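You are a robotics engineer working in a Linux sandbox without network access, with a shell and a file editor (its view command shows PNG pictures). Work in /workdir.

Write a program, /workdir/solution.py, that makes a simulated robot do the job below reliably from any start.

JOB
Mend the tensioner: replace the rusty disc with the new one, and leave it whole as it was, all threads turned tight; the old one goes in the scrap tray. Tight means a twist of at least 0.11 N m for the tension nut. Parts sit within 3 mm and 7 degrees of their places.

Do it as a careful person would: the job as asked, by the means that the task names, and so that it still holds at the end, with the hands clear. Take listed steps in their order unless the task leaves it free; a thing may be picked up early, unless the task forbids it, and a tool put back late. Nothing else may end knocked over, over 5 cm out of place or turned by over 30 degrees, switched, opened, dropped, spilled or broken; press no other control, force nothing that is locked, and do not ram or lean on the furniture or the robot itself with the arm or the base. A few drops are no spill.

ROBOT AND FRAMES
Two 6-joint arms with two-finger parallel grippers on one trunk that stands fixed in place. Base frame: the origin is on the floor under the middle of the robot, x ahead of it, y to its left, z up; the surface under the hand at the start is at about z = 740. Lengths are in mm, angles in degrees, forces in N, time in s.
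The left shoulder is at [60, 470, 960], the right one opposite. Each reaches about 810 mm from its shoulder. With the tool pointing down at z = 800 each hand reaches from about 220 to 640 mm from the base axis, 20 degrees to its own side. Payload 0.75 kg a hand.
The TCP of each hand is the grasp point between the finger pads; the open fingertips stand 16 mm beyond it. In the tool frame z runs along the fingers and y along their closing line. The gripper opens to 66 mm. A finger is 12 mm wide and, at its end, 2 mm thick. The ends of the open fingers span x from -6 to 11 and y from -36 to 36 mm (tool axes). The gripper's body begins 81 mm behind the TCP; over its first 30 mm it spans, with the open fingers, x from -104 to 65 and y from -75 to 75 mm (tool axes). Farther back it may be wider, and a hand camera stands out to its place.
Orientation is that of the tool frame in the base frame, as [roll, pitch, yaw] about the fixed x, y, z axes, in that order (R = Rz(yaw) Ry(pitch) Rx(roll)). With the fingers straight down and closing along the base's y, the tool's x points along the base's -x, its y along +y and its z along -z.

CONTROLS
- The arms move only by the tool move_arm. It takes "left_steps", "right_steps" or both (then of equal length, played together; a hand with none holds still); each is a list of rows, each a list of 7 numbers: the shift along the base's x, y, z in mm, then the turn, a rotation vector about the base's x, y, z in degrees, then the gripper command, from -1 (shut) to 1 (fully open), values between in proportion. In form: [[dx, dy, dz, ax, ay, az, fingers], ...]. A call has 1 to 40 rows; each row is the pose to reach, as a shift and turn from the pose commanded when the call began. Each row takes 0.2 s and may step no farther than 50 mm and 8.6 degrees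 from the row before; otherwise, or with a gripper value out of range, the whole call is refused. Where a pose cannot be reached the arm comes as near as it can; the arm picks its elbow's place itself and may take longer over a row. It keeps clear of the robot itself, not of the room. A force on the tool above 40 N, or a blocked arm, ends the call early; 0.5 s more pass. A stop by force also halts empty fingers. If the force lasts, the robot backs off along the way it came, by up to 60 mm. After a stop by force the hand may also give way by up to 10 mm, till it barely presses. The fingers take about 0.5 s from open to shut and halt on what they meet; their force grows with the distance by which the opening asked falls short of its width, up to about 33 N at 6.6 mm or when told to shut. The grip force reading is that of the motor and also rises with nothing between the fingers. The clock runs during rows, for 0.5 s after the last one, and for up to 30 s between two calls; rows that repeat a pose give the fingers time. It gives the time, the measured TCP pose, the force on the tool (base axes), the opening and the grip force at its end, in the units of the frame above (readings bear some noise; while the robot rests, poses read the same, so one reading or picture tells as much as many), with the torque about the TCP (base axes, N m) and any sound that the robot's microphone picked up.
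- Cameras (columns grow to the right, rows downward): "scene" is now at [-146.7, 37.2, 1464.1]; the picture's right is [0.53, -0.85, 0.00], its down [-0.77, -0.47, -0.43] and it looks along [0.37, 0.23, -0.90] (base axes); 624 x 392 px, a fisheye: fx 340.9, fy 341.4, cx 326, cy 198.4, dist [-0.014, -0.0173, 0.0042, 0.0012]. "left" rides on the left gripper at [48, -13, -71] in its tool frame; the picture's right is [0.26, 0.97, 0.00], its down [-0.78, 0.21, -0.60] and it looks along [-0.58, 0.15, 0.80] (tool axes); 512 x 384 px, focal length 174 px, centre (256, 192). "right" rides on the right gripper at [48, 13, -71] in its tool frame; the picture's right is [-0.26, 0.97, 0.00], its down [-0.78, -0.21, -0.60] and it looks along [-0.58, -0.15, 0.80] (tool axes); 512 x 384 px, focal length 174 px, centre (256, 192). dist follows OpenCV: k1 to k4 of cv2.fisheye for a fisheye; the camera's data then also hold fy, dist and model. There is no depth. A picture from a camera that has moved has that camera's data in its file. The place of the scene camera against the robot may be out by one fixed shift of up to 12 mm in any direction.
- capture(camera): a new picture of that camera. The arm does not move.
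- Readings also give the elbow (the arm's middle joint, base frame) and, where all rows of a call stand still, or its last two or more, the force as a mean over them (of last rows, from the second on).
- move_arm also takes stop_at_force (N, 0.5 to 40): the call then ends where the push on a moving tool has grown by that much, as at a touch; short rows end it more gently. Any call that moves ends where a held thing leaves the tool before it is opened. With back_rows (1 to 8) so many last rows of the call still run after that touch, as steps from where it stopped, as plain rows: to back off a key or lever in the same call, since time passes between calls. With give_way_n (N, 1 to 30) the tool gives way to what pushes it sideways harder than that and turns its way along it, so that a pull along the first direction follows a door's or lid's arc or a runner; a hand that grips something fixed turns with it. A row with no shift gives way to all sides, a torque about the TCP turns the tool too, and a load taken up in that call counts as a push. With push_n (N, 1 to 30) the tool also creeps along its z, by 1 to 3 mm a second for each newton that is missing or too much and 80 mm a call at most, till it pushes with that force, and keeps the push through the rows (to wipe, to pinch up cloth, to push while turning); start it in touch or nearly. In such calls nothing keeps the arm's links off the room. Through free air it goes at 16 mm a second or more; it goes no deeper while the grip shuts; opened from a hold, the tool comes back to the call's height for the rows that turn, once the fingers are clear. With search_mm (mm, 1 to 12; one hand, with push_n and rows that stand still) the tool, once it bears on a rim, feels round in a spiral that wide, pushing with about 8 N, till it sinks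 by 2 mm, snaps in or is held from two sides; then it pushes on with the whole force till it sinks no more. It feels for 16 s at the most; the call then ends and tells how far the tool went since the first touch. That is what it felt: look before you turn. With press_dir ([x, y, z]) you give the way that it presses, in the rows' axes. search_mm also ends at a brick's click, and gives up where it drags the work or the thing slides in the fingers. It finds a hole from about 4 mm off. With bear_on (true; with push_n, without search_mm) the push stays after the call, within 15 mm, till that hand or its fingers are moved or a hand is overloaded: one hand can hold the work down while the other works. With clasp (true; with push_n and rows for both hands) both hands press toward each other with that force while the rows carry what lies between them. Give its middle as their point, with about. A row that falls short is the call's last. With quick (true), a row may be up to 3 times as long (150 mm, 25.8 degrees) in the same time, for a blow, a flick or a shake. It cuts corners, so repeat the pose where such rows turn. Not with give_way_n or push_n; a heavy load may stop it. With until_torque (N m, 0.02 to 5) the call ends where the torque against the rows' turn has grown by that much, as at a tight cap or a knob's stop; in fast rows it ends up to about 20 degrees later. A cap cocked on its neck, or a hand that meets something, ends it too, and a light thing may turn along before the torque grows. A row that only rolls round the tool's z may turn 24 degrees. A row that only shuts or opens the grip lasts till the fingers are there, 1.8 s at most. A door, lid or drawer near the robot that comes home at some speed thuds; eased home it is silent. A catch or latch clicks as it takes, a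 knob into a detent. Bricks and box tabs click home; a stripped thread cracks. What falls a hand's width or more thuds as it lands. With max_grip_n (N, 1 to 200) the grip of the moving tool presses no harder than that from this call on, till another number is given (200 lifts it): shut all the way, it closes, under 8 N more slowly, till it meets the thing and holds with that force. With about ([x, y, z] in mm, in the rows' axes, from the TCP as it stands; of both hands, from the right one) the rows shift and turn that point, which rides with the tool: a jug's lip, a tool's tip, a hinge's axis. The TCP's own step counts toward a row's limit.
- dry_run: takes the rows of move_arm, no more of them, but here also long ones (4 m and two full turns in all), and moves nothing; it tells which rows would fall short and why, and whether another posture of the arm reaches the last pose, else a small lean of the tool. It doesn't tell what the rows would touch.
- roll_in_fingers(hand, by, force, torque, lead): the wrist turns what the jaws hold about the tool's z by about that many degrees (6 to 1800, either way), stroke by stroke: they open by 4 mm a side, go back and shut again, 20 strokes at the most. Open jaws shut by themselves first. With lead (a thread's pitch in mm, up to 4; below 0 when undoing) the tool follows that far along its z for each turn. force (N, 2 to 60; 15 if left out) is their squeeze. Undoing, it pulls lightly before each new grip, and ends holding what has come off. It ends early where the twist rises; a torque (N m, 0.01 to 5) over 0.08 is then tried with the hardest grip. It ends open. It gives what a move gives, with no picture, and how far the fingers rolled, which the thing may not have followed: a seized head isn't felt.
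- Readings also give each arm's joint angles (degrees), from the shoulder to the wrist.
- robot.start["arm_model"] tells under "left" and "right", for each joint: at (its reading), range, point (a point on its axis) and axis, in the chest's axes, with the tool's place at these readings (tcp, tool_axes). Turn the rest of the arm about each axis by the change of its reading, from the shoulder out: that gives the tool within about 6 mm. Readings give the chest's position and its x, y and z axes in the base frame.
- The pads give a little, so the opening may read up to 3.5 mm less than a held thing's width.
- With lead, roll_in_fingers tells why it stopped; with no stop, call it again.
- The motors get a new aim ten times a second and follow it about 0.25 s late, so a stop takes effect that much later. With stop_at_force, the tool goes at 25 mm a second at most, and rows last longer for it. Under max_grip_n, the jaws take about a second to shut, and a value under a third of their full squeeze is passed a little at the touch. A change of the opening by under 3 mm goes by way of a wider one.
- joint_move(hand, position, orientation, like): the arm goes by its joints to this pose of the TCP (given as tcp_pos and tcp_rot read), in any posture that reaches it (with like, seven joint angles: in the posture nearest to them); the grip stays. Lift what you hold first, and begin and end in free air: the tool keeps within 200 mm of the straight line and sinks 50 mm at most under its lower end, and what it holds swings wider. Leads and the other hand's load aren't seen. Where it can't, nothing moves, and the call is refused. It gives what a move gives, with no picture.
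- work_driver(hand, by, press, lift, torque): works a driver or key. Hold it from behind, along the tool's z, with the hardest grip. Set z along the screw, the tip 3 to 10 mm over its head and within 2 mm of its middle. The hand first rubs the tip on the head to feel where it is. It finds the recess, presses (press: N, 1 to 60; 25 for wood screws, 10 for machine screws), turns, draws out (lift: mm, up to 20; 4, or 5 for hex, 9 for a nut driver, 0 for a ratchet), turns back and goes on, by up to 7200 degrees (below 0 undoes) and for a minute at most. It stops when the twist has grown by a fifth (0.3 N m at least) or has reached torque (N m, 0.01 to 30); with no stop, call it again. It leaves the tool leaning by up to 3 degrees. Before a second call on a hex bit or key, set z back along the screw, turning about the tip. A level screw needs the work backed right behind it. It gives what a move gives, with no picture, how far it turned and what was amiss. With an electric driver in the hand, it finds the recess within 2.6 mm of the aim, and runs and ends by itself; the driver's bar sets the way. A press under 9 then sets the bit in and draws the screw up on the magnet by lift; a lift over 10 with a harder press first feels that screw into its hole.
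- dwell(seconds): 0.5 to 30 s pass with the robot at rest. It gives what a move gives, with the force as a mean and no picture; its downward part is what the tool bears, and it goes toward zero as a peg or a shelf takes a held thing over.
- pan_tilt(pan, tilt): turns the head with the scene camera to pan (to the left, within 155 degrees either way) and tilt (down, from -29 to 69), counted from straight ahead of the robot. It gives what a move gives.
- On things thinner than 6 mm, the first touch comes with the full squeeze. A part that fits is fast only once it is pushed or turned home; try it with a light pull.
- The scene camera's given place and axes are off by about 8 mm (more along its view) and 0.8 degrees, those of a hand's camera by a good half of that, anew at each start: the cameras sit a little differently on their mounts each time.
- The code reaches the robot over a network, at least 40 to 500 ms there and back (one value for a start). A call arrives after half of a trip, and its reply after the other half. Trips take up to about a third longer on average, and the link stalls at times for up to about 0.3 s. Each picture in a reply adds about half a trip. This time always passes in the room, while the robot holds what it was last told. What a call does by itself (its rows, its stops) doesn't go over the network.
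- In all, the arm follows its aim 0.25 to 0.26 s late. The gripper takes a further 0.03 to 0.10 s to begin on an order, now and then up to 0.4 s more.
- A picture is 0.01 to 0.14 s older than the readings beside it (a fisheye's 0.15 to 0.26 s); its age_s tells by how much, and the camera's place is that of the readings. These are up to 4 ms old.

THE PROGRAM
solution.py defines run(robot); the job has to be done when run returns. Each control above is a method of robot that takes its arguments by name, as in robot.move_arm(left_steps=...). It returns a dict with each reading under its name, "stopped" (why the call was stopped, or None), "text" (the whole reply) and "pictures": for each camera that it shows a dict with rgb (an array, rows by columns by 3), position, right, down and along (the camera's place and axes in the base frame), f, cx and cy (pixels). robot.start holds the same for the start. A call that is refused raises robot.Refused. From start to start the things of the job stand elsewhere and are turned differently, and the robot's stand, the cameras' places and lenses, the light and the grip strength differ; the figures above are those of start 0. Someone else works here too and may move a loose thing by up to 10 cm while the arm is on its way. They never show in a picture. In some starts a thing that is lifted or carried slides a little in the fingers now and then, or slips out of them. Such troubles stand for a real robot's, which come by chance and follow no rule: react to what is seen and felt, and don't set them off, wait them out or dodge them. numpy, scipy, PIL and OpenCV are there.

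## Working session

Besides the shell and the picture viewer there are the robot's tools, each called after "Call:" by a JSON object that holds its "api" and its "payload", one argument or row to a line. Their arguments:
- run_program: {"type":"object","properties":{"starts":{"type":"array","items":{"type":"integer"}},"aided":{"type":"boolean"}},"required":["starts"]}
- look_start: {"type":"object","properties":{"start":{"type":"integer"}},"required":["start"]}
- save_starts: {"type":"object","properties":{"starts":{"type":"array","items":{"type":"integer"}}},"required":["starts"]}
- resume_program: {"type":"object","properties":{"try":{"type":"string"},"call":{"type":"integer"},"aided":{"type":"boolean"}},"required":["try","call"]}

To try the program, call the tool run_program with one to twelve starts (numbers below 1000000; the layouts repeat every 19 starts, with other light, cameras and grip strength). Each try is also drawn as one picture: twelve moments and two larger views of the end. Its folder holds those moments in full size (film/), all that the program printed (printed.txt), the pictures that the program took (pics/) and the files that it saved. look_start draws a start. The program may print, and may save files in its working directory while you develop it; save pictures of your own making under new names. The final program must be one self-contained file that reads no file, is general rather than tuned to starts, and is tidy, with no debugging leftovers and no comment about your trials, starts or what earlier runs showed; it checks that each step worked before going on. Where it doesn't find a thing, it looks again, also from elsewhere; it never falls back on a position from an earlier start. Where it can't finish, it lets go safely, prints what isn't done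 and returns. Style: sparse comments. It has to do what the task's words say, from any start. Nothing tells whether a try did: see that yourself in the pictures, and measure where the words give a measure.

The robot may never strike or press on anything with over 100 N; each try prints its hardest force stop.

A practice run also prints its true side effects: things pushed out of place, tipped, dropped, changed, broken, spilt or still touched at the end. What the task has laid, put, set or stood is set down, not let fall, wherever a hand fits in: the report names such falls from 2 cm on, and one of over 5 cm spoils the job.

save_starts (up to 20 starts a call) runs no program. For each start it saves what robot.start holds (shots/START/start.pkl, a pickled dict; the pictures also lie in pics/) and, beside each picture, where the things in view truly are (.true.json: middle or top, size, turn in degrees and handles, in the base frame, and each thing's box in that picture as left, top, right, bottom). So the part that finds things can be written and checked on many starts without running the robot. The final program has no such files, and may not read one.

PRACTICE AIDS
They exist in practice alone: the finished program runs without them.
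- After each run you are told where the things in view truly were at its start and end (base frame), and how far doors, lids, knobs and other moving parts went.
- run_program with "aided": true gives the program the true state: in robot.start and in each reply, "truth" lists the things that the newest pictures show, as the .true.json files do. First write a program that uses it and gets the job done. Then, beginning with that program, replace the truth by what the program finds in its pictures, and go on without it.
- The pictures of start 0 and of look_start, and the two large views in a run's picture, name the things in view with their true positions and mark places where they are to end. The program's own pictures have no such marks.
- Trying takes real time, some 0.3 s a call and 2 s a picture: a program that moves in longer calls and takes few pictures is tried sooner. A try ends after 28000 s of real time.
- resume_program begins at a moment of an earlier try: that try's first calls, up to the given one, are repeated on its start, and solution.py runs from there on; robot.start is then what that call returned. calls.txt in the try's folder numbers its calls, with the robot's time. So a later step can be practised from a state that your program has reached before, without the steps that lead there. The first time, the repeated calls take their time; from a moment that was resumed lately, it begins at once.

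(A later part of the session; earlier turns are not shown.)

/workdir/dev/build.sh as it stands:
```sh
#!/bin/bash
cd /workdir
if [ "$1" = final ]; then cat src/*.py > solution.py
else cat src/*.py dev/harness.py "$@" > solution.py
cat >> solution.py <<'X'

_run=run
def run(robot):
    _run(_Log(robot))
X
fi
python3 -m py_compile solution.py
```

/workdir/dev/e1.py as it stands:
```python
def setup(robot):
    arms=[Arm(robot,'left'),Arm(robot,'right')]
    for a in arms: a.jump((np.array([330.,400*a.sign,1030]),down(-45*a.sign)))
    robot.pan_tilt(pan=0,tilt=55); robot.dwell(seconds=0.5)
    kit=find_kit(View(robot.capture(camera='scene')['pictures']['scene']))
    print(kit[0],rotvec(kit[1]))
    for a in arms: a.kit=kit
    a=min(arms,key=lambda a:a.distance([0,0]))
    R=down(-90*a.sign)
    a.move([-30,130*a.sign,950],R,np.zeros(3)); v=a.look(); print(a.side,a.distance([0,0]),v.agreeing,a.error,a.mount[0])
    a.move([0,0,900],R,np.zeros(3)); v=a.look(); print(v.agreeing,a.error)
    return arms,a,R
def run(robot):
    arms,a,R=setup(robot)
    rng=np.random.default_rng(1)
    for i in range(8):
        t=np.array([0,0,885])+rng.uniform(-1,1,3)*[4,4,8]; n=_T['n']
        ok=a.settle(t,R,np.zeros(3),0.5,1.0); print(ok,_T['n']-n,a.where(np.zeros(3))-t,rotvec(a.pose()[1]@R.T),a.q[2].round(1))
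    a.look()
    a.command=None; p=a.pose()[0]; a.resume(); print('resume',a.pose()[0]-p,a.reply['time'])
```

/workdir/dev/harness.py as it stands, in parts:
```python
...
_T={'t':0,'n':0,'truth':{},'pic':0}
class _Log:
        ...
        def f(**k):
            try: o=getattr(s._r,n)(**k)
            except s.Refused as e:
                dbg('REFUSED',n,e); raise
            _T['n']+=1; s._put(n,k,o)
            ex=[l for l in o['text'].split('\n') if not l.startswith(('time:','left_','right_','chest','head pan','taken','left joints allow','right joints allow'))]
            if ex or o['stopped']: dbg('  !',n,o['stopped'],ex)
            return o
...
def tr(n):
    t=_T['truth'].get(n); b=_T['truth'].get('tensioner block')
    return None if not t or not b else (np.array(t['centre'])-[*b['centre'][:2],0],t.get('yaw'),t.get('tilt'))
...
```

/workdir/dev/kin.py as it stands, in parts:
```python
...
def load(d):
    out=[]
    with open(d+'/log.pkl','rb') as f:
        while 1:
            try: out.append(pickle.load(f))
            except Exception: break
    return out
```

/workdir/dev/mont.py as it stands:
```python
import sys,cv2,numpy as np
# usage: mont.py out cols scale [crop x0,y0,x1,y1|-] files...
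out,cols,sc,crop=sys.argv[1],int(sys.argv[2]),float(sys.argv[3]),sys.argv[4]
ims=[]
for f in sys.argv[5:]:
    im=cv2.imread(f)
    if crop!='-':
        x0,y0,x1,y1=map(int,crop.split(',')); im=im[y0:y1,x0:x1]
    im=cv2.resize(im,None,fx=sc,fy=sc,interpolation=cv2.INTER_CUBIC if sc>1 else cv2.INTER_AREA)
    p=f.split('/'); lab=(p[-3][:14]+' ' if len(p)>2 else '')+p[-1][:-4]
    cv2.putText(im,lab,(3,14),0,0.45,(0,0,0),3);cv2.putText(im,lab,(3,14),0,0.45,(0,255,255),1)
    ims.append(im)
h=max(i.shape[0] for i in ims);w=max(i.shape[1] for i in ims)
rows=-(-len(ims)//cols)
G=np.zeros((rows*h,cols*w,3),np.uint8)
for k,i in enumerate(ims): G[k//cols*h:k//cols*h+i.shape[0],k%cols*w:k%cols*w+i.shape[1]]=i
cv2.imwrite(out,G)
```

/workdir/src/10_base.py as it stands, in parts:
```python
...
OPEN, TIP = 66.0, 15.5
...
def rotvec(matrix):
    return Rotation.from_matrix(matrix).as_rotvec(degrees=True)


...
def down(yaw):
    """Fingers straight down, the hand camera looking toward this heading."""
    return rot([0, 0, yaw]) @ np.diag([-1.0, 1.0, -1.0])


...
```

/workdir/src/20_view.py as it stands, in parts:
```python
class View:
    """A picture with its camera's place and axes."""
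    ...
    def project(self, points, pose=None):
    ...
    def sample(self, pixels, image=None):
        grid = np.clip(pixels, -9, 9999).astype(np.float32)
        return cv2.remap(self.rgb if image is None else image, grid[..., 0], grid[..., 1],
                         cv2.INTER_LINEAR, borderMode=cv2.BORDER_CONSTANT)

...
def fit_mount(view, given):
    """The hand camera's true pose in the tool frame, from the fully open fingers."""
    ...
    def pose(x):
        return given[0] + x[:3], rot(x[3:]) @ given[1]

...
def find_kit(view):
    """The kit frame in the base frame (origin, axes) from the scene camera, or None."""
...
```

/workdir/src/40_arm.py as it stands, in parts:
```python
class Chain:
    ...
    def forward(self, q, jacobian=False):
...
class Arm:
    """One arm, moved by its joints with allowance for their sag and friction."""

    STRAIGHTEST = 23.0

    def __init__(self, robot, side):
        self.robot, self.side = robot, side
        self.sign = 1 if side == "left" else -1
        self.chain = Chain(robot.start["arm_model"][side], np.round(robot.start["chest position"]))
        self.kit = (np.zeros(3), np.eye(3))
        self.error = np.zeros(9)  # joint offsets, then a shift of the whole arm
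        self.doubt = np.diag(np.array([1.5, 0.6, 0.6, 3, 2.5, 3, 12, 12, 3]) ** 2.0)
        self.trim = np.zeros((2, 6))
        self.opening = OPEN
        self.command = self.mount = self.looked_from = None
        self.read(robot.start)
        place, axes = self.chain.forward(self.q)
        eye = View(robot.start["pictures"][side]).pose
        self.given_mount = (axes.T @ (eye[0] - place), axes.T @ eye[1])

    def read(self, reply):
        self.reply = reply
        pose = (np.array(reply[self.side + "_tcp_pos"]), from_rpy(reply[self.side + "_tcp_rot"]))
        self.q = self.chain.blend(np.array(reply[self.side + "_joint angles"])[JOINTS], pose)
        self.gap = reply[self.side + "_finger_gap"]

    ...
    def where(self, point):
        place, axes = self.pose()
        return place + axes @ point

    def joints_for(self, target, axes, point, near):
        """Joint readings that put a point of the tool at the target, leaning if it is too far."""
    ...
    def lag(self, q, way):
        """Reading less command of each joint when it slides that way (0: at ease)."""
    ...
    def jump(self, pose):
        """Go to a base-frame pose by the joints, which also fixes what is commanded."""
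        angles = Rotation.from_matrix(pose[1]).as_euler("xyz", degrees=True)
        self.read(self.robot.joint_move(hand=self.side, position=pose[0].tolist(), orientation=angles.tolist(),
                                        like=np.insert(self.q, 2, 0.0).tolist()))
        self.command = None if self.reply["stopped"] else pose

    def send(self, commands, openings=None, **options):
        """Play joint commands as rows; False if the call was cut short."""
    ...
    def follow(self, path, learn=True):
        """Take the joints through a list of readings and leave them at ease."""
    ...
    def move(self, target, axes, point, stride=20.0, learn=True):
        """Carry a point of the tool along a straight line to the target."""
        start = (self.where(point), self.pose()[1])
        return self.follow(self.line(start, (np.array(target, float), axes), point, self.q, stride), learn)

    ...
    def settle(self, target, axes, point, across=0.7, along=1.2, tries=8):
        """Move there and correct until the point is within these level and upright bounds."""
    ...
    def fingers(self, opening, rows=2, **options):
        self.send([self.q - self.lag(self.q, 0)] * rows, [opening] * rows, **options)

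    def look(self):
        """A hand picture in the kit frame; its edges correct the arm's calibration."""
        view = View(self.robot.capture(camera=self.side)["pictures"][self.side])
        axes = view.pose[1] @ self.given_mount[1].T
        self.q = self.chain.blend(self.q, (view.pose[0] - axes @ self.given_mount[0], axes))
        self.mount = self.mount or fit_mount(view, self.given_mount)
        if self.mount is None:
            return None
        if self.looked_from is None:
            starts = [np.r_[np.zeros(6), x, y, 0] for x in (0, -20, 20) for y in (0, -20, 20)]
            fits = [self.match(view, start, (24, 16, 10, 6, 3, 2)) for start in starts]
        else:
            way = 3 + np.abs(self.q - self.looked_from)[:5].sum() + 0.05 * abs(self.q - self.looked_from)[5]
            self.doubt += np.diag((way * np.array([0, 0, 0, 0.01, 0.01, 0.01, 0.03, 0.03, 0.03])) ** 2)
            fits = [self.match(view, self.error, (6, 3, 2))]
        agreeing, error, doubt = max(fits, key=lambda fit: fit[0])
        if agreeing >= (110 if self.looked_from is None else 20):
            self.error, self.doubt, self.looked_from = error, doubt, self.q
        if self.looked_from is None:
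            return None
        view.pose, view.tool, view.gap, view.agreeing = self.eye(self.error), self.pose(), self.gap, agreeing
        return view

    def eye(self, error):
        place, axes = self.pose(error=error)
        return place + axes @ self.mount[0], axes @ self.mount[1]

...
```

Call:
{"api": "run_program", "payload": {
  "starts": [4,9,1],
  "aided": true
}}

```text
start 4: the program ran to its end; ended at 56 s after 40 calls; force stops 0; side effects: none; picture: runs/008_start4/film.png
truly, at the start (base frame, mm): disc middle [424.0, 198.0, 753.0], turned -46.0 degrees; tension nut middle [440.0, 40.0, 843.0], turned -90.0 degrees; scrap top [440.0, -95.0, 752.0], turned -90.0 degrees; tensioner block middle [440.0, 40.0, 795.0], turned -90.0 degrees; scrap tray middle [440.0, -95.0, 759.0], turned -90.0 degrees; service board middle [410.0, 40.0, 744.0], turned -90.0 degrees; embroidery hoop middle [604.0, 239.0, 744.0], turned -20.0 degrees
truly, at the end (base frame, mm): disc middle [424.0, 198.0, 753.0], turned -46.0 degrees; spring cup middle [440.0, 40.0, 814.0], turned -90.0 degrees; tension nut middle [440.0, 40.0, 843.0], turned -90.0 degrees; rusty disc middle [440.0, 40.0, 803.0], turned -90.0 degrees; scrap top [440.0, -95.0, 752.0], turned -90.0 degrees; tensioner block middle [440.0, 40.0, 795.0], turned -90.0 degrees; service board middle [410.0, 40.0, 744.0], turned -90.0 degrees; scrap tray middle [440.0, -95.0, 759.0], turned -90.0 degrees; embroidery hoop middle [604.0, 239.0, 744.0], turned -20.0 degrees; tensioner leaflet middle [730.0, -35.0, 873.0], turned -90.0 degrees; embroidery hoop middle [773.0, 252.0, 744.0], turned 40.0 degrees; lint roller middle [560.0, 460.0, 766.0], turned -85.0 degrees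; sponge middle [650.0, 410.0, 756.0]
[440.  25.   0.] [ 0.  0. -0.]
left 585.1709152034131 183 [  1.53   0.07  -0.03  -3.51   1.09  -2.3    4.02 -14.18   0.32] [ 45.67 -10.07 -74.23]
147 [  1.12   0.06  -0.02  -3.39   1.19  -2.71   3.75 -15.73   0.17]
True 1 [ 0.19  0.4  -0.13] [ 0.06 -0.04  0.1 ] 44.6
True 4 [0.36 0.03 0.25] [-0.47 -0.59  0.04] 41.3
True 1 [ 0.15 -0.15 -0.64] [-0.28 -0.46  0.07] 41.4
False 9 [-0.58  0.31 -1.14] [ 0.94  0.48 -0.01] 42.7
True 4 [ 0.02 -0.19  0.01] [ 0.47 -0.05  0.25] 43.3
True 2 [0.13 0.43 0.63] [ 0.13  0.01 -0.06] 40.6
True 3 [-0.17  0.28 -0.58] [ 0.44  0.33 -0.08] 40.3
True 5 [ 0.47  0.15 -0.1 ] [ 0.16 -0.04 -0.1 ] 41.1
resume [ 0.05 -0.18  0.08] 55.6

start 9: the program ran to its end; ended at 119 s after 82 calls; force stops 0; side effects: none; picture: runs/008_start9/film.png
truly, at the start (base frame, mm): disc middle [345.0, 97.0, 753.0], turned 2.0 degrees; spring cup middle [440.0, -10.0, 814.0], turned -90.0 degrees; tension nut middle [440.0, -10.0, 843.0], turned -90.0 degrees; rusty disc middle [440.0, -10.0, 803.0], turned -90.0 degrees; scrap top [440.0, -145.0, 752.0], turned -90.0 degrees; tensioner block middle [440.0, -10.0, 795.0], turned -90.0 degrees; service board middle [410.0, -10.0, 744.0], turned -90.0 degrees; scrap tray middle [440.0, -145.0, 759.0], turned -90.0 degrees; embroidery hoop middle [604.0, 189.0, 744.0], turned -20.0 degrees; lint roller middle [560.0, 410.0, 766.0], turned -85.0 degrees
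truly, at the end (base frame, mm): disc middle [345.0, 97.0, 753.0], turned 2.0 degrees; spring cup middle [440.0, -10.0, 814.0], turned -90.0 degrees; tension nut middle [440.0, -10.0, 843.0], turned -90.0 degrees; rusty disc middle [440.0, -10.0, 803.0], turned -90.0 degrees; scrap top [440.0, -145.0, 752.0], turned -90.0 degrees; tensioner block middle [440.0, -10.0, 795.0], turned -90.0 degrees; service board middle [410.0, -10.0, 744.0], turned -90.0 degrees; scrap tray middle [440.0, -145.0, 759.0], turned -90.0 degrees; embroidery hoop middle [604.0, 189.0, 744.0], turned -20.0 degrees; tensioner leaflet middle [730.0, -85.0, 873.0], turned -90.0 degrees; lint roller middle [560.0, 410.0, 766.0], turned -85.0 degrees; embroidery hoop middle [773.0, 203.0, 744.0], turned 40.0 degrees; sponge middle [650.0, 360.0, 756.0]
[439.2   -9.34   0.  ] [ 0.    0.   -1.01]
right 596.6628819795958 201 [ 0.21 -0.28 -0.14 -0.24  0.68  0.28 -3.42 -0.19  0.87] [ 46.87  11.24 -78.05]
158 [-0.37 -0.31 -0.07  0.07  0.84 -0.26 -2.89  2.11  0.76]
True 9 [ 0.18  0.24 -0.78] [ 1.99 -2.27  0.2 ] 25.4
False 11 [0.63 0.58 5.77] [ 1.78 -2.21  0.21] 22.5
False 11 [-0.39 -1.3  -2.58] [ 1.   -1.21  0.02] 20.6
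True 8 [0.13 0.28 0.76] [ 1.87 -1.59  0.05] 25.7
True 10 [ 0.22 -0.23 -0.51] [ 2.26 -2.08 -0.09] 28.2
True 4 [ 0.28 -0.08  0.16] [ 0.98 -0.83 -0.04] 23.1
False 9 [-0.04  0.32  2.81] [ 2.29 -1.97 -0.01] 29.7
False 9 [-0.27 -0.25 -3.05] [ 2.18 -1.76  0.04] 27.9
resume [-0.2  -1.37 -0.15] 119.4

start 1: the program crashed; ended at 10 s after 7 calls; force stops 0; side effects: none; picture: runs/008_start1/film.png
truly, at the start (base frame, mm): disc middle [212.0, -50.0, 753.0], turned 152.0 degrees; spring cup middle [290.0, -110.0, 814.0], turned -90.0 degrees; tension nut middle [290.0, -110.0, 843.0], turned -90.0 degrees; rusty disc middle [290.0, -110.0, 803.0], turned -90.0 degrees; scrap top [290.0, -245.0, 752.0], turned -90.0 degrees; tensioner block middle [290.0, -110.0, 795.0], turned -90.0 degrees; service board middle [260.0, -110.0, 744.0], turned -90.0 degrees; embroidery hoop middle [454.0, 89.0, 744.0], turned -20.0 degrees; scrap tray middle [290.0, -245.0, 759.0], turned -90.0 degrees; tensioner leaflet middle [580.0, -185.0, 873.0], turned -90.0 degrees; lint roller middle [410.0, 310.0, 766.0], turned -85.0 degrees; linen square middle [543.0, -623.0, 753.0], its own corners [[409.0, -490.0, 753.0], [417.0, -747.0, 759.0], [660.0, -748.0, 753.0], [654.0, -492.0, 759.0]], 100% lying open; wool pressing mat middle [540.0, -620.0, 746.0], turned -90.0 degrees; sponge middle [500.0, 260.0, 756.0]; embroidery hoop middle [623.0, 102.0, 744.0], turned 40.0 degrees
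truly, at the end (base frame, mm): disc middle [212.0, -50.0, 753.0], turned 152.0 degrees; spring cup middle [290.0, -110.0, 814.0], turned -90.0 degrees; tension spring middle [290.0, -110.0, 826.0], turned -90.0 degrees; tension nut middle [290.0, -110.0, 843.0], turned -90.0 degrees; rusty disc middle [290.0, -110.0, 803.0], turned -90.0 degrees; scrap top [290.0, -245.0, 752.0], turned -90.0 degrees; scrap tray middle [290.0, -245.0, 759.0], turned -90.0 degrees; tensioner block middle [290.0, -110.0, 795.0], turned -90.0 degrees; service board middle [260.0, -110.0, 744.0], turned -90.0 degrees; lint roller middle [410.0, 310.0, 766.0], turned -85.0 degrees; sponge middle [500.0, 260.0, 756.0]; tensioner leaflet middle [580.0, -185.0, 873.0], turned -90.0 degrees; folded fabric middle [620.0, 340.0, 748.0], turned -87.0 degrees; embroidery hoop middle [454.0, 89.0, 744.0], turned -20.0 degrees
[ 285. -115.    0.] [0. 0. 0.]
Traceback (most recent call last):
  File "solution.py", line 537, in run
    _run(_Log(robot))
    ~~~~^^^^^^^^^^^^^
  File "solution.py", line 527, in run
    arms,a,R=setup(robot)
             ~~~~~^^^^^^^
  File "solution.py", line 523, in setup
    a.move([-30,130*a.sign,950],R,np.zeros(3)); v=a.look(); print(a.side,a.distance([0,0]),v.agreeing,a.error,a.mount[0])
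                                                                                           ^^^^^^^^^^
AttributeError: 'NoneType' object has no attribute 'agreeing'
```

```bash
cd /workdir; cat runs/008_start1/dbg.txt | cut -c1-200; sed -n 14,34p runs/008_start9/dbg.txt | cut -c1-190; cp $(ls runs/008_start1/pics/*right.png | tail -1) pics/a.png
```

```text
[6 10s]    mv r 10 tcp [ -29.5 -131.   952. ] err [ 0.5 -1.   2. ] dq [ 34.77   6.03   8.46   0.08 -15.94 -10.94] miss [-0.22 -0.38 -0.01  0.04  0.16 -0.35] F [-1.2, -3.7, -3.1] g 66.1
[7 10s] look right None tcp [ -28.96 -132.4   951.96] shift [ 0.57 -1.38 -0.04] tilt [0.14 0.08] gap 66.1
[19 29s]    mv r 1 tcp [  4.1  -1.4 892.3] err [0.5 0.1 8.6] dq [-0.75  0.6  -2.21  0.53  2.29 -0.52] miss [-0.02 -0.58 -0.48 -0.04  0.5  -0.06] F [-16.5, -21.1, -3.5] g 66.1
[20 30s]    mv r 1 tcp [  3.5  -2.9 877.4] err [-0.1 -1.4 -6.4] dq [ 0.02  0.58  0.49  0.04 -0.5   0.06] miss [-0.01  0.81 -0.39 -0.18  0.34 -0.07] F [-9.3, -11.7, -6.0] g 66.1
[21 32s]    mv r 1 tcp [  3.5  -2.6 875.9] err [-0.1 -1.1 -7.9] dq [ 0.01 -0.8   0.39  0.18 -0.34  0.07] miss [ 0.01  0.31  0.88 -0.21 -0.64 -0.06] F [1.8, 1.2, -3.9] g 66.1
[22 33s]    mv r 1 tcp [  3.4  -1.9 877.3] err [-0.2 -0.3 -6.5] dq [ 0.06 -0.76  0.    0.    0.08  0.  ] miss [-0.01  0.17  0.91  0.   -0.77 -0.02] F [20.7, 24.3, 0.7] g 66.1
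[23 34s]    mv r 1 tcp [  3.7  -1.4 884.9] err [0.1 0.1 1.2] dq [ 0.01 -0.63  0.    0.    0.15  0.  ] miss [ 0.   -0.34  0.45 -0.03 -0.31  0.01] F [5.3, 7.4, 1.1] g 66.1
[24 36s]    mv r 1 tcp [  4.1  -1.3 886.9] err [0.5 0.2 3.1] dq [ 0.    0.11  0.    0.   -0.01  0.  ] miss [-0.    0.07 -0.73 -0.06  0.46  0.  ] F [7.4, 8.5, 1.9] g 66.1
[25 37s]    mv r 1 tcp [  2.9  -1.3 886.9] err [-0.7  0.2  3.2] dq [0.02 0.29 0.   0.   0.03 0.  ] miss [ 0.13 -0.31  0.   -0.18  0.19  0.01] F [-7.9, -9.2, -2.3] g 66.1
[26 39s]    mv r 1 tcp [  3.1  -1.2 879.7] err [-0.5  0.3 -4.1] dq [-0.06  0.31  0.    0.   -0.19  0.  ] miss [ 0.06  0.47 -0.14 -0.01 -0.06 -0.  ] F [10.6, 12.3, 0.0] g 66.1
[27 40s]    mv r 1 tcp [  3.8  -1.  890.3] err [0.3 0.5 6.5] dq [-0.06 -0.4   0.    0.    0.15  0.  ] miss [ 0.02 -0.64  0.03 -0.01  0.05 -0.01] F [-8.7, -10.9, -2.4] g 66.1
[28 42s]    mv r 1 tcp [  3.7  -1.1 889.3] err [0.1 0.4 5.6] dq [-0.01  0.62  0.    0.   -0.06  0.  ] miss [ 0.01  0.13 -1.33  0.02  0.97 -0.01] F [-11.6, -12.9, -2.6] g 66.1
[29 43s]    mv r 1 tcp [  4.2  -0.9 889.5] err [0.6 0.6 5.8] dq [-0.01  0.53  0.    0.   -0.09  0.  ] miss [ 0.02 -0.15 -0.81 -0.09  0.48 -0.  ] F [-14.0, -17.3, -3.4] g 66.1
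[30 44s]    mv r 1 tcp [  2.4  -1.5 879.7] err [-0.2 -0.7 -6.1] dq [-0.07  0.05  0.61  0.59 -0.28  0.19] miss [ 0.05  0.92 -0.66 -0.23  0.41  0.  ] F [8.5, 11.0, -1.4] g 66.1
[31 46s]    mv r 1 tcp [  2.4  -1.  879.4] err [-0.2 -0.3 -6.4] dq [-0.05 -0.92  0.66  0.23 -0.41 -0.  ] miss [ 0.04  0.29  0.65 -0.13 -0.56  0.  ] F [20.0, 23.9, 1.1] g 66.1
[32 47s]    mv r 1 tcp [  2.9   0.1 887.7] err [0.3 0.8 1.9] dq [-0.04 -0.29 -0.64  0.13  0.55 -0.  ] miss [-0.   -0.52  0.69  0.08 -0.63  0.  ] F [13.9, 17.4, 2.9] g 66.1
[33 49s]    mv r 1 tcp [  4.2   0.6 890. ] err [1.6 1.3 4.2] dq [-0.03  0.18  0.    0.    0.17  0.  ] miss [-0.04  0.91 -2.6  -0.01  1.25  0.02] F [11.3, 13.8, 3.6] g 66.1
[34 50s]    mv r 1 tcp [  2.1  -1.  886.8] err [-0.5 -0.3  1. ] dq [0.04 0.4  0.   0.   0.43 0.  ] miss [-0.    0.3  -0.79  0.05  0.68 -0.09] F [-11.0, -13.3, -4.8] g 66.1
[35 52s]    mv r 1 tcp [  2.9   0.  896.9] err [ 0.3  0.7 11.1] dq [-0.02  0.1   0.    0.   -0.19  0.  ] miss [ 0.03  0.47 -3.06 -0.03  1.99  0.01] F [-7.4, -9.3, 0.8] g 66.1
[36 54s]    mv r 1 tcp [  2.9  -0.2 886.8] err [0.4 0.5 1. ] dq [-0.02  1.06  0.    0.   -0.12  0.  ] miss [ 0.03  0.22 -0.62 -0.08  0.2   0.03] F [7.6, 9.0, -0.5] g 66.1
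[37 55s]    mv r 1 tcp [  2.4  -1.5 888.7] err [-0.2 -0.8  2.9] dq [-0.    0.1   0.    0.    0.13  0.  ] miss [-0.02 -0.44  0.32 -0.03  0.13 -0.01] F [-9.0, -10.8, -2.4] g 66.1
[38 56s]    mv r 1 tcp [  1.6  -1.6 877.8] err [-1.  -0.8 -8. ] dq [ 0.03  0.28  0.    0.   -0.32  0.  ] miss [ 0.05  0.42  0.68 -0.09 -0.33 -0.01] F [-3.8, -4.5, -5.8] g 66.1
[39 58s]    mv r 1 tcp [  2.1  -1.6 877.8] err [-0.5 -0.9 -8. ] dq [-0.02 -0.76  0.    0.   -0.05  0.  ] miss [ 0.02  0.1   1.33 -0.1  -0.82 -0.01] F [15.0, 18.7, -0.9] g 66.1
```

View /workdir/pics/a.png

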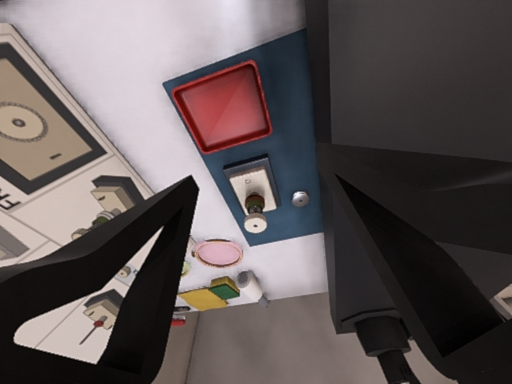

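```bash
cd /workdir; sed -i '/^def run/,$d' dev/e1.py; cat > dev/e2.py <<'E'
def run(robot):
    arms,a,R=setup(robot)
    q=a.q.copy(); q[2]=28; q[1]-=2; a.follow([q]); qc=q-a.lag(q,0)
    def show(n,f):
        out=[]
        for i in range(10):
            t=a.reply['time']; f(i); out.append(np.r_[a.q-qc,a.reply['right_force'][1]])
        out=np.array(out); print(n,'dt',round(a.reply['time']-t,1),'\n q3',out[:,2],'\n F',out[:,6])
    show('zero',lambda i:a.send([qc]))
    show('zero3',lambda i:a.send([qc]*3))
    show('tiny',lambda i:a.send([qc+[0.001*(i+1),0,0,0,0,0]]))
    show('small',lambda i:a.send([qc+[0.03*(i+1),0,0,0,0,0]]))
    show('small3',lambda i:a.send([qc+[0.03*(9-i),0,0,0,0,0]]*4))
    show('mid',lambda i:a.send([qc+[0.3*(i%2==0),0,0,0,0,0]]))
    show('jm',lambda i:a.jump(a.chain.forward(qc+[0.3*(i%2==0),0,0,0,0,0])))
    show('roll',lambda i:a.send([qc+[0,0,0,0,0,5*(i%2==0)]]))
    show('fing',lambda i:a.send([qc]*2,[30+10*(i%2)]*2))
E
dev/build.sh dev/e1.py dev/e2.py
```

```text
(no output)
```

Call:
{"api": "run_program", "payload": {
  "starts": [9],
  "aided": true
}}

```text
start 9: the program ran to its end; ended at 106 s after 100 calls; force stops 0; side effects: none; picture: runs/009_start9/film.png
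truly, at the start (base frame, mm): disc middle [345.0, 97.0, 753.0], turned 2.0 degrees; spring cup middle [440.0, -10.0, 814.0], turned -90.0 degrees; tension nut middle [440.0, -10.0, 843.0], turned -90.0 degrees; rusty disc middle [440.0, -10.0, 803.0], turned -90.0 degrees; scrap top [440.0, -145.0, 752.0], turned -90.0 degrees; tensioner block middle [440.0, -10.0, 795.0], turned -90.0 degrees; service board middle [410.0, -10.0, 744.0], turned -90.0 degrees; scrap tray middle [440.0, -145.0, 759.0], turned -90.0 degrees; embroidery hoop middle [604.0, 189.0, 744.0], turned -20.0 degrees; lint roller middle [560.0, 410.0, 766.0], turned -85.0 degrees
truly, at the end (base frame, mm): disc middle [345.0, 97.0, 753.0], turned 2.0 degrees; spring cup middle [440.0, -10.0, 814.0], turned -90.0 degrees; tension nut middle [440.0, -10.0, 843.0], turned -90.0 degrees; rusty disc middle [440.0, -10.0, 803.0], turned -90.0 degrees; scrap top [440.0, -145.0, 752.0], turned -90.0 degrees; tensioner block middle [440.0, -10.0, 795.0], turned -90.0 degrees; service board middle [410.0, -10.0, 744.0], turned -90.0 degrees; scrap tray middle [440.0, -145.0, 759.0], turned -90.0 degrees; tensioner leaflet middle [730.0, -85.0, 873.0], turned -90.0 degrees; embroidery hoop middle [604.0, 189.0, 744.0], turned -20.0 degrees; lint roller middle [560.0, 410.0, 766.0], turned -85.0 degrees; sponge middle [650.0, 360.0, 756.0]; embroidery hoop middle [773.0, 203.0, 744.0], turned 40.0 degrees
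[439.2   -9.34   0.  ] [ 0.    0.   -1.01]
right 596.6628819795958 201 [ 0.21 -0.28 -0.14 -0.24  0.68  0.28 -3.42 -0.19  0.87] [ 46.87  11.24 -78.05]
158 [-0.37 -0.32 -0.06  0.04  0.9  -0.23 -2.66  2.53  0.72]
zero dt 0.8 
 q3 [-0.07 -0.02  0.05  0.05  0.06  0.16  0.17  0.17  0.17  0.18] 
 F [16.9 16.6 14.3 14.1 12.5 11.4 10.6 10.3  9.4  9. ]
zero3 dt 1.2 
 q3 [0.23 0.24 0.24 0.24 0.24 0.25 0.25 0.24 0.24 0.24] 
 F [8.6 7.2 6.6 5.9 5.3 3.9 4.6 1.3 1.3 0.6]
tiny dt 0.8 
 q3 [0.26 0.25 0.25 0.25 0.25 0.24 0.24 0.24 0.24 0.24] 
 F [-0.2  0.4  0.6  0.4  1.1  0.5  0.7  0.9  1.3  0.4]
small dt 0.8 
 q3 [ 0.24  0.23  0.23  0.24  0.31  0.31  0.38  0.42  0.43 -0.1 ] 
 F [  0.6   1.5  11.1  10.    8.9   8.9 -20.3  19.7  17.8 -23.5]
small3 dt 1.4 
 q3 [-0.17 -0.16  0.43  0.54  0.61  0.61  0.93  0.95  0.94  0.96] 
 F [11.5  9.6 18.9 17.3 15.6 14.1 21.2  1.6  2.3  3.4]
mid dt 0.8 
 q3 [0.95 0.94 0.94 0.86 0.83 1.15 1.13 1.11 1.4  1.35] 
 F [ -6.2   3.2 -11.2  -3.7   0.2  -0.8  13.7  -1.4  -7.7  10.9]
jm dt 0.8 
 q3 [1.41 1.02 0.91 0.74 0.72 1.02 1.03 1.01 0.89 0.85] 
 F [ -3.5  -7.8   6.1 -13.6  11.   16.5  -5.5 -19.7  -3.    7.2]
roll dt 0.8 
 q3 [ 0.87  1.16  0.86  1.35  0.14 -0.06 -0.06  0.03  0.74  0.36] 
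 F [-14.   19.9  -7.4   1.5 -24.6 -11.8  -6.5  14.1 -19.9  -9.7]
fing dt 1.6 
 q3 [ 0.74  0.93  0.74  0.96 -0.04 -0.06 -1.1  -1.17 -1.08 -1.07] 
 F [ 17.9  16.5 -12.1  16.9 -25.3  14.7 -25.1   7.1   6.6   7. ]
```

```bash
cd /workdir; cat > dev/lib.py <<'E'
import glob,pickle,sys
exec(''.join(open(f).read() for f in sorted(glob.glob('/workdir/src/*.py'))))
np.set_printoptions(suppress=True,linewidth=220,precision=2)
def loadp(f):
    out=[]
    with open(f,'rb') as f:
        while 1:
            try: out.append(pickle.load(f))
            except Exception: break
    return out
def load(d): return loadp(d+'/log.pkl')
def views(d):
    out=[]
    for x in loadp(d+'/views.pkl'):
        v=View.__new__(View); v.__dict__.update(x); v.rgb=v.rgb.astype(np.float32); out.append(v)
    return out
def tile(ims,cols,out='/workdir/pics/a.png'):
    h=max(i.shape[0] for i in ims);w=max(i.shape[1] for i in ims); rows=-(-len(ims)//cols)
    G=np.zeros((rows*h,cols*w,3),np.uint8)
    for k,i in enumerate(ims): G[k//cols*h:k//cols*h+i.shape[0],k%cols*w:k%cols*w+i.shape[1]]=i
    cv2.imwrite(out,G)
def crop(v,c,half,sc,pts=(),label=''):
    c=np.round(c).astype(int); im=cv2.getRectSubPix(v.rgb[...,::-1].astype(np.uint8),(2*half+1,2*half+1),(float(c[0]),float(c[1])))
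    im=cv2.resize(im,None,fx=sc,fy=sc,interpolation=cv2.INTER_CUBIC)
    for P,col in pts:
        for p in np.reshape(P,(-1,2)):
            p=((p-c+half+.5)*sc).astype(int)
            if 0<=p[0]<im.shape[1] and 0<=p[1]<im.shape[0]: im[p[1],p[0]]=col; im[p[1]-1,p[0]]=col; im[p[1],p[0]-1]=col
    cv2.putText(im,label,(3,12),0,0.4,(0,0,0),3);cv2.putText(im,label,(3,12),0,0.4,(0,255,255),1)
    return im
E
cd dev; python3 - <<'E'
from lib import *
L=load('/workdir/runs/008_start1')
vs=View(L[5][2]['pictures']['scene']); vh=View(L[7][2]['pictures']['right'])
for z in range(760,900,20):
    xs=np.arange(100,260,1.); P=np.stack([xs,0*xs-350,0*xs+z],-1)[None]
    c=vs.sample(vs.project(P))[0].mean(1)
    out=[]
    for uv in ((329,70),(311,70)):
        d=vh.pose[1]@np.r_[(np.array(uv)-vh.centre)/vh.focal,1]; out.append((vh.pose[0]+d*(z-vh.pose[0][2])/d[2])[0].round())
    print(z,xs[np.diff(c).argmax()],out)
for s in range(19):
    o=pickle.load(open(f'/workdir/shots/{s}/start.pkl','rb')); k=find_kit(View(o['pictures']['scene'])); print(s,k and (k[0][:2],rotvec(k[1])[2].round(1).item()),end='; ')
E
```

```text
760 208.0 [np.float64(158.0), np.float64(180.0)]
780 198.0 [np.float64(164.0), np.float64(184.0)]
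800 189.0 [np.float64(171.0), np.float64(189.0)]
820 180.0 [np.float64(178.0), np.float64(194.0)]
840 171.0 [np.float64(184.0), np.float64(199.0)]
860 162.0 [np.float64(191.0), np.float64(204.0)]
880 152.0 [np.float64(197.0), np.float64(209.0)]
0 (array([343.04, -12.99]), -0.7); 1 None; 2 None; 3 (array([411.,  -1.]), 0.0); 4 (array([439.,  24.]), -0.0); 5 (array([480.,  97.]), -0.0); 6 (array([497.56,  81.67]), -1.0); 7 (array([399., -15.]), -0.0); 8 (array([345., -46.]), -0.0); 9 (array([442.42,  -7.96]), -0.9); 10 (array([351.,   5.]), -0.0); 11 (array([461.53,  91.32]), 0.5); 12 (array([396.19, -20.45]), 0.6); 13 (array([436., -56.]), 0.0); 14 (array([387.68,  -4.13]), -0.5); 15 None; 16 (array([387.36,  46.16]), 0.7); 17 (array([491.27, -47.29]), -0.4); 18 (array([395.03, 110.  ]), -0.6); 
```

```bash
cd /workdir
sed -i 's/STRAIGHTEST = 23.0/STRAIGHTEST = 36.0/; s/agreeing >= (110 if/agreeing >= (85 if/' src/40_arm.py
python3 - <<'E'
s=open('/workdir/src/40_arm.py').read()
s=s.replace('''        eye = View(robot.start["pictures"][side]).pose
        self.given_mount = (axes.T @ (eye[0] - place), axes.T @ eye[1])
''','''        view = View(robot.start["pictures"][side])
        self.given_mount = (axes.T @ (view.pose[0] - place), axes.T @ view.pose[1])
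        self.mount = fit_mount(view, self.given_mount)
''').replace("self.command = self.mount = self.looked_from = None","self.command = self.looked_from = None")
open('/workdir/src/40_arm.py','w').write(s)
E
cat > dev/e3.py <<'E'
def run(robot):
    arms,a,R=setup(robot)
    R=down(-48*a.sign); T=np.array([0.5,0,TIP]); h=a.side
    a.move([0,0,865],R,T); a.fingers(44); a.look()
    a.settle(np.array([0,0,858.]),R,T); a.settle(np.array([0,0,834.]),R,T); a.look()
    a.fingers(0,3); a.look(); print('grip',a.gap,a.where(T),a.reply[h+'_gripper_force'],tr('tension nut'))
    for i in range(6):
        o=robot.roll_in_fingers(hand=h,by=-360,lead=-1.0); a.read(o); a.command=None; a.look()
        print(o['time'],o['stopped'],o['text'].split('\n')[-1],a.gap,a.where(T),a.q[5],tr('tension nut'))
        if a.gap<33: break
    print(o['text'])
E
dev/build.sh dev/e1.py dev/e3.py
```

```text
(no output)
```

Call:
{"api": "run_program", "payload": {
  "starts": [16],
  "aided": true
}}

```text
start 16: the program ran to its end; ended at 71 s after 26 calls; force stops 0; side effects: tn nut is still touched; picture: runs/010_start16/film.png
truly, at the start (base frame, mm): disc middle [426.0, 169.0, 753.0], turned -64.0 degrees; spring cup middle [390.0, 40.0, 814.0], turned -90.0 degrees; tension spring middle [390.0, 40.0, 826.0], turned -90.0 degrees; tension nut middle [390.0, 40.0, 843.0], turned -90.0 degrees; rusty disc middle [390.0, 40.0, 803.0], turned -90.0 degrees; scrap top [390.0, -95.0, 752.0], turned -90.0 degrees; scrap tray middle [390.0, -95.0, 759.0], turned -90.0 degrees; tensioner block middle [390.0, 40.0, 795.0], turned -90.0 degrees; service board middle [360.0, 40.0, 744.0], turned -90.0 degrees; tensioner leaflet middle [680.0, -35.0, 873.0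], turned -90.0 degrees
truly, at the end (base frame, mm): disc middle [426.0, 169.0, 753.0], turned -64.0 degrees; spring cup middle [390.0, 40.0, 814.0], turned -90.0 degrees; tension spring middle [390.0, 40.0, 826.0], turned -90.0 degrees; tension nut middle [390.0, 40.0, 843.0], turned 51.0 degrees; rusty disc middle [390.0, 40.0, 803.0], turned -91.0 degrees; scrap top [390.0, -95.0, 752.0], turned -90.0 degrees; tensioner block middle [390.0, 40.0, 795.0], turned -91.0 degrees; service board middle [360.0, 40.0, 744.0], turned -90.0 degrees; scrap tray middle [390.0, -95.0, 759.0], turned -90.0 degrees; embroidery hoop middle [554.0, 239.0, 744.0], turned -20.0 degrees; tensioner leaflet middle [680.0, -35.0, 873.0], turned -90.0 degrees; embroidery hoop middle [723.0, 253.0, 744.0], turned 40.0 degrees; lint roller middle [510.0, 460.0, 766.0], turned -85.0 degrees; linen square middle [643.0, -473.0, 753.0], its own corners [[509.0, -340.0, 753.0], [517.0, -597.0, 759.0], [760.0, -598.0, 753.0], [754.0, -342.0, 759.0]], 100% lying open; wool pressing mat middle [640.0, -470.0, 746.0], turned -90.0 degrees
[390.  43.   0.] [ 0.  0. -0.]
left 539.656372148055 181 [ 0.24 -0.3  -0.15  1.45 -2.5  -0.65 -8.26  7.26  0.22] [ 51.71 -11.27 -73.08]
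130 [-0.44 -0.29 -0.15  1.74 -2.2  -1.44 -9.24  5.18 -0.13]
grip 30.7 [  0.56  -0.85 833.6 ] 33.2 (array([  0.,   0., 843.]), -90.0, 0)
71.1 the arm has no room for the strokes stopped: the arm has no room for the strokes 26.7 [ -2.57   2.04 821.31] 175.21221026446983 (array([  0.,   0., 843.]), 51.0, 0)
time: 71.1
left_tcp_pos: [392.4, 49.4, 833.7]
left_tcp_rot: [-178.6, 2.3, -57.5]
left_force: [0.3, -3.7, 0.8]
left_moment: [0.45, 0.05, -0.03]
left_finger_gap: 26.7
left_gripper_force: 12.5
left_joint angles: [52.3, 46.2, 0.0, 61.6, -1.7, 74.4, 175.2]
left_elbow: [218.8, 266.4, 1121.4]
right_tcp_pos: [329.6, -400.1, 1023.6]
right_tcp_rot: [179.7, -1.3, -135.0]
right_force: [0.3, -0.3, -0.4]
right_moment: [0.04, 0.04, 0.03]
right_finger_gap: 65.9
right_gripper_force: 0.0
right_joint angles: [14.8, -13.8, 0.0, 112.0, -0.4, 83.2, -30.1]
right_elbow: [44.7, -471.9, 1267.3]
chest position: [-0.0, -0.1, 960.1]
chest axes: [[1.0, 0.0, 0.0], [0.0, 1.0, 0.0], [0.0, 0.0, 1.0]]
head pan, tilt: [-0.1, 55.0]
fingers rolled: -143.0
strokes: 5
stopped: the arm has no room for the strokes
```

```bash
cd /workdir; cut -c1-200 runs/010_start16/dbg.txt | tail -18; python3 dev/mont.py pics/a.png 4 2 150,40,370,260 $(ls runs/010_start16/pics/*left.png | tail -4)
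```

```text
[7 10s] look left 181 tcp [-35.63 127.88 955.29] shift [-6.24 -4.13  3.81] tilt [ 1.49 -3.23] gap 66.0
[8 13s]    mv l 8 tcp [  0.9   3.  902.1] err [0.9 3.  2.1] dq [  7.31  30.35 -39.9   -1.31  12.87   7.83] miss [-0.25 -0.66  0.81 -0.04 -0.23 -0.33] F [-10.0, 13.6, -4.2] g 66.0
[9 13s] look left 130 tcp [  3.7    5.15 901.8 ] shift [ 2.81  2.18 -0.3 ] tilt [-0.34 -0.02] gap 66.0
[10 16s]    mv l 8 tcp [ -0.9  -0.1 878.1] err [-1.3  0.3 -2.4] dq [ 0.73  1.24  1.82 -0.25 -3.25 42.91] miss [ 0.09  0.1   0.28 -0.   -0.11 -0.17] F [9.8, -13.2, 0.3] g 66.0
[12 17s] look left 134 tcp [ -0.45  -0.72 877.65] shift [ 0.14 -0.4  -0.47] tilt [-0.17  0.09] gap 44.2
[13 19s]    mv l 1 tcp [ -0.7  -0.1 873.1] err [-1.   0.3 -0.4] dq [-0.06  0.09  0.64 -0.08 -0.91  0.26] miss [ 0.05  0.05 -0.01  0.06  0.24  0.09] F [-8.4, 11.3, -3.9] g 44.2
[14 21s]    mv l 1 tcp [  0.   -1.5 873.2] err [-0.3 -1.1  0.2] dq [-0.07  0.    0.    0.   -0.25  0.  ] miss [ 0.1  -0.01 -0.01 -0.01 -0.18  0.02] F [-2.8, 5.0, -2.2] g 44.2
[15 22s]    mv l 1 tcp [ -0.1  -1.3 873.5] err [-0.4 -0.9  0.3] dq [-0.1  0.   0.   0.   0.2  0. ] miss [ 0.09  0.01 -0.07  0.   -0.06 -0.  ] F [-2.9, 4.1, -3.3] g 44.2
[16 23s]    mv l 1 tcp [  0.5  -1.  873.7] err [ 0.2 -0.6  0.2] dq [-0.1   0.    0.    0.    0.14  0.  ] miss [ 0.03 -0.01 -0.02 -0.   -0.14 -0.03] F [-1.6, 3.4, -2.5] g 44.2
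[17 25s]    mv l 2 tcp [ -0.5  -0.5 848.3] err [-0.9 -0.1 -1.2] dq [-0.01  1.32  2.27 -0.05 -3.46 -0.08] miss [ 0.13  0.24 -0.21 -0.16  0.28  0.37] F [-0.6, 1.9, -1.6] g 44.2
[18 26s]    mv l 1 tcp [ -1.1  -0.6 847. ] err [-1.4 -0.2 -2.5] dq [-0.07 -0.13  0.    0.   -0.07  0.  ] miss [ 0.16 -0.02  0.52 -0.09 -0.49  0.21] F [3.2, -3.3, -2.7] g 44.2
[19 28s]    mv l 1 tcp [  0.   -1.9 849. ] err [-0.2 -1.5 -0.6] dq [-0.12 -0.26  0.    0.   -0.04  0.  ] miss [ 0.15 -0.01  0.12 -0.1  -0.47  0.39] F [9.8, -12.1, 1.7] g 44.2
[20 29s]    mv l 1 tcp [ -0.1  -1.4 848.8] err [-0.3 -1.  -0.1] dq [-0.11  0.    0.    0.    0.3   0.  ] miss [ 0.1   0.01  0.   -0.03 -0.18  0.29] F [-8.7, 12.2, -3.4] g 44.2
[21 31s]    mv l 1 tcp [  0.4  -1.  849. ] err [ 0.2 -0.6  0.2] dq [-0.09  0.    0.    0.    0.16  0.  ] miss [ 0.02 -0.02 -0.    0.01 -0.15 -0.19] F [-4.1, 5.5, -1.7] g 44.2
[22 31s] look left 115 tcp [  0.74  -1.13 849.01] shift [ 0.32 -0.17  0.  ] tilt [ 0.52 -0.03] gap 44.2
[24 32s] look left 115 tcp [  0.78  -1.22 849.11] shift [ 0.14 -0.07  0.32] tilt [0.43 0.01] gap 30.7
[25 71s]   ! roll_in_fingers the arm has no room for the strokes ['fingers rolled: -143.0', 'strokes: 5', 'stopped: the arm has no room for the strokes']
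[26 71s] look left 103 tcp [ -2.82   2.69 836.8 ] shift [-0.44 -0.17  1.03] tilt [-0.08 -0.82] gap 26.7
```

View /workdir/pics/a.png

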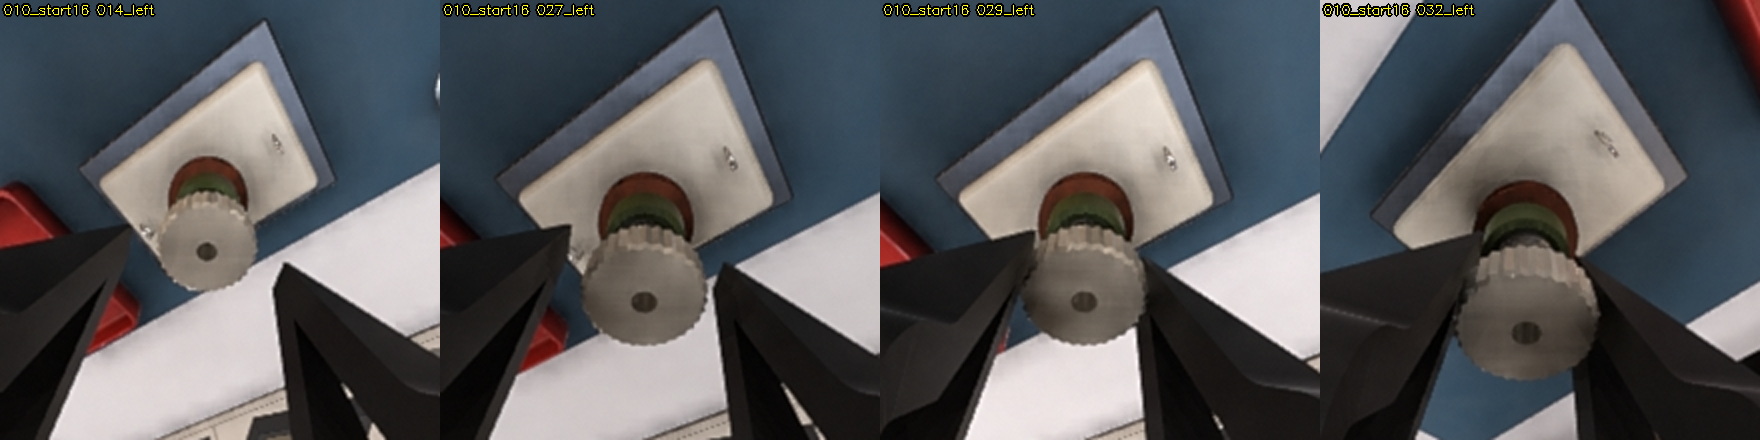

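```bash
cd /workdir
cat > dev/e3.py <<'E'
def turn(a,h0,h1,z,T,dz=0):
    n=int(np.ceil(abs(h1-h0)/7.5)); q=a.q; path=[]
    for s in np.arange(1,n+1)/n:
        q=a.joints_for(np.array([0,0,z+dz*s]),down(h0+(h1-h0)*s),T,q); path.append(q)
    way=np.array([0,0,0,0,0,np.sign(path[-1][5]-a.q[5])])
    a.send([q-a.lag(q,way) for q in path])
def run(robot):
    arms,a,R=setup(robot)
    H=-48*a.sign; T=np.array([0.5,0,TIP]); h=a.side; z=834.
    a.move([0,0,865],down(H-60),T); a.fingers(44); a.look()
    a.settle(np.array([0,0,858.]),down(H-60),T)
    for i in range(14):
        a.settle(np.array([0,0,z]),down(H-60),T,0.8,2.0)
        a.fingers(0,3); p0=a.where(T)
        if i==0:
            for k in range(8):
                turn(a,H-60+k,H-59+k,p0[2],T); print(k,a.q[5].round(2),a.reply[h+'_moment'],tr('tension nut'))
        turn(a,H-60+8*(i==0),H+60,p0[2],T); p1=a.where(T); m=a.reply[h+'_moment']
        q=a.q.copy(); q[1]-=0.6; q[4]+=0.3; a.follow([q],False); p2=a.where(T); a.look()
        print(i,a.gap,p0,p1,p2,m,tr('tension nut'),tr('tension spring')[0],tr('tensioner block')[1])
        if p2[2]-p1[2]>4: break
        a.fingers(44); turn(a,H+60,H-60,z,T)
    a.move([0,0,870],down(H+60),T,5); a.look(); print(tr('tension nut'),_T['truth']['tension spring'],a.gap)
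    a.move([0,0,870],down(H),T,5); a.look()
E
dev/build.sh dev/e1.py dev/e3.py
```

```text
(no output)
```

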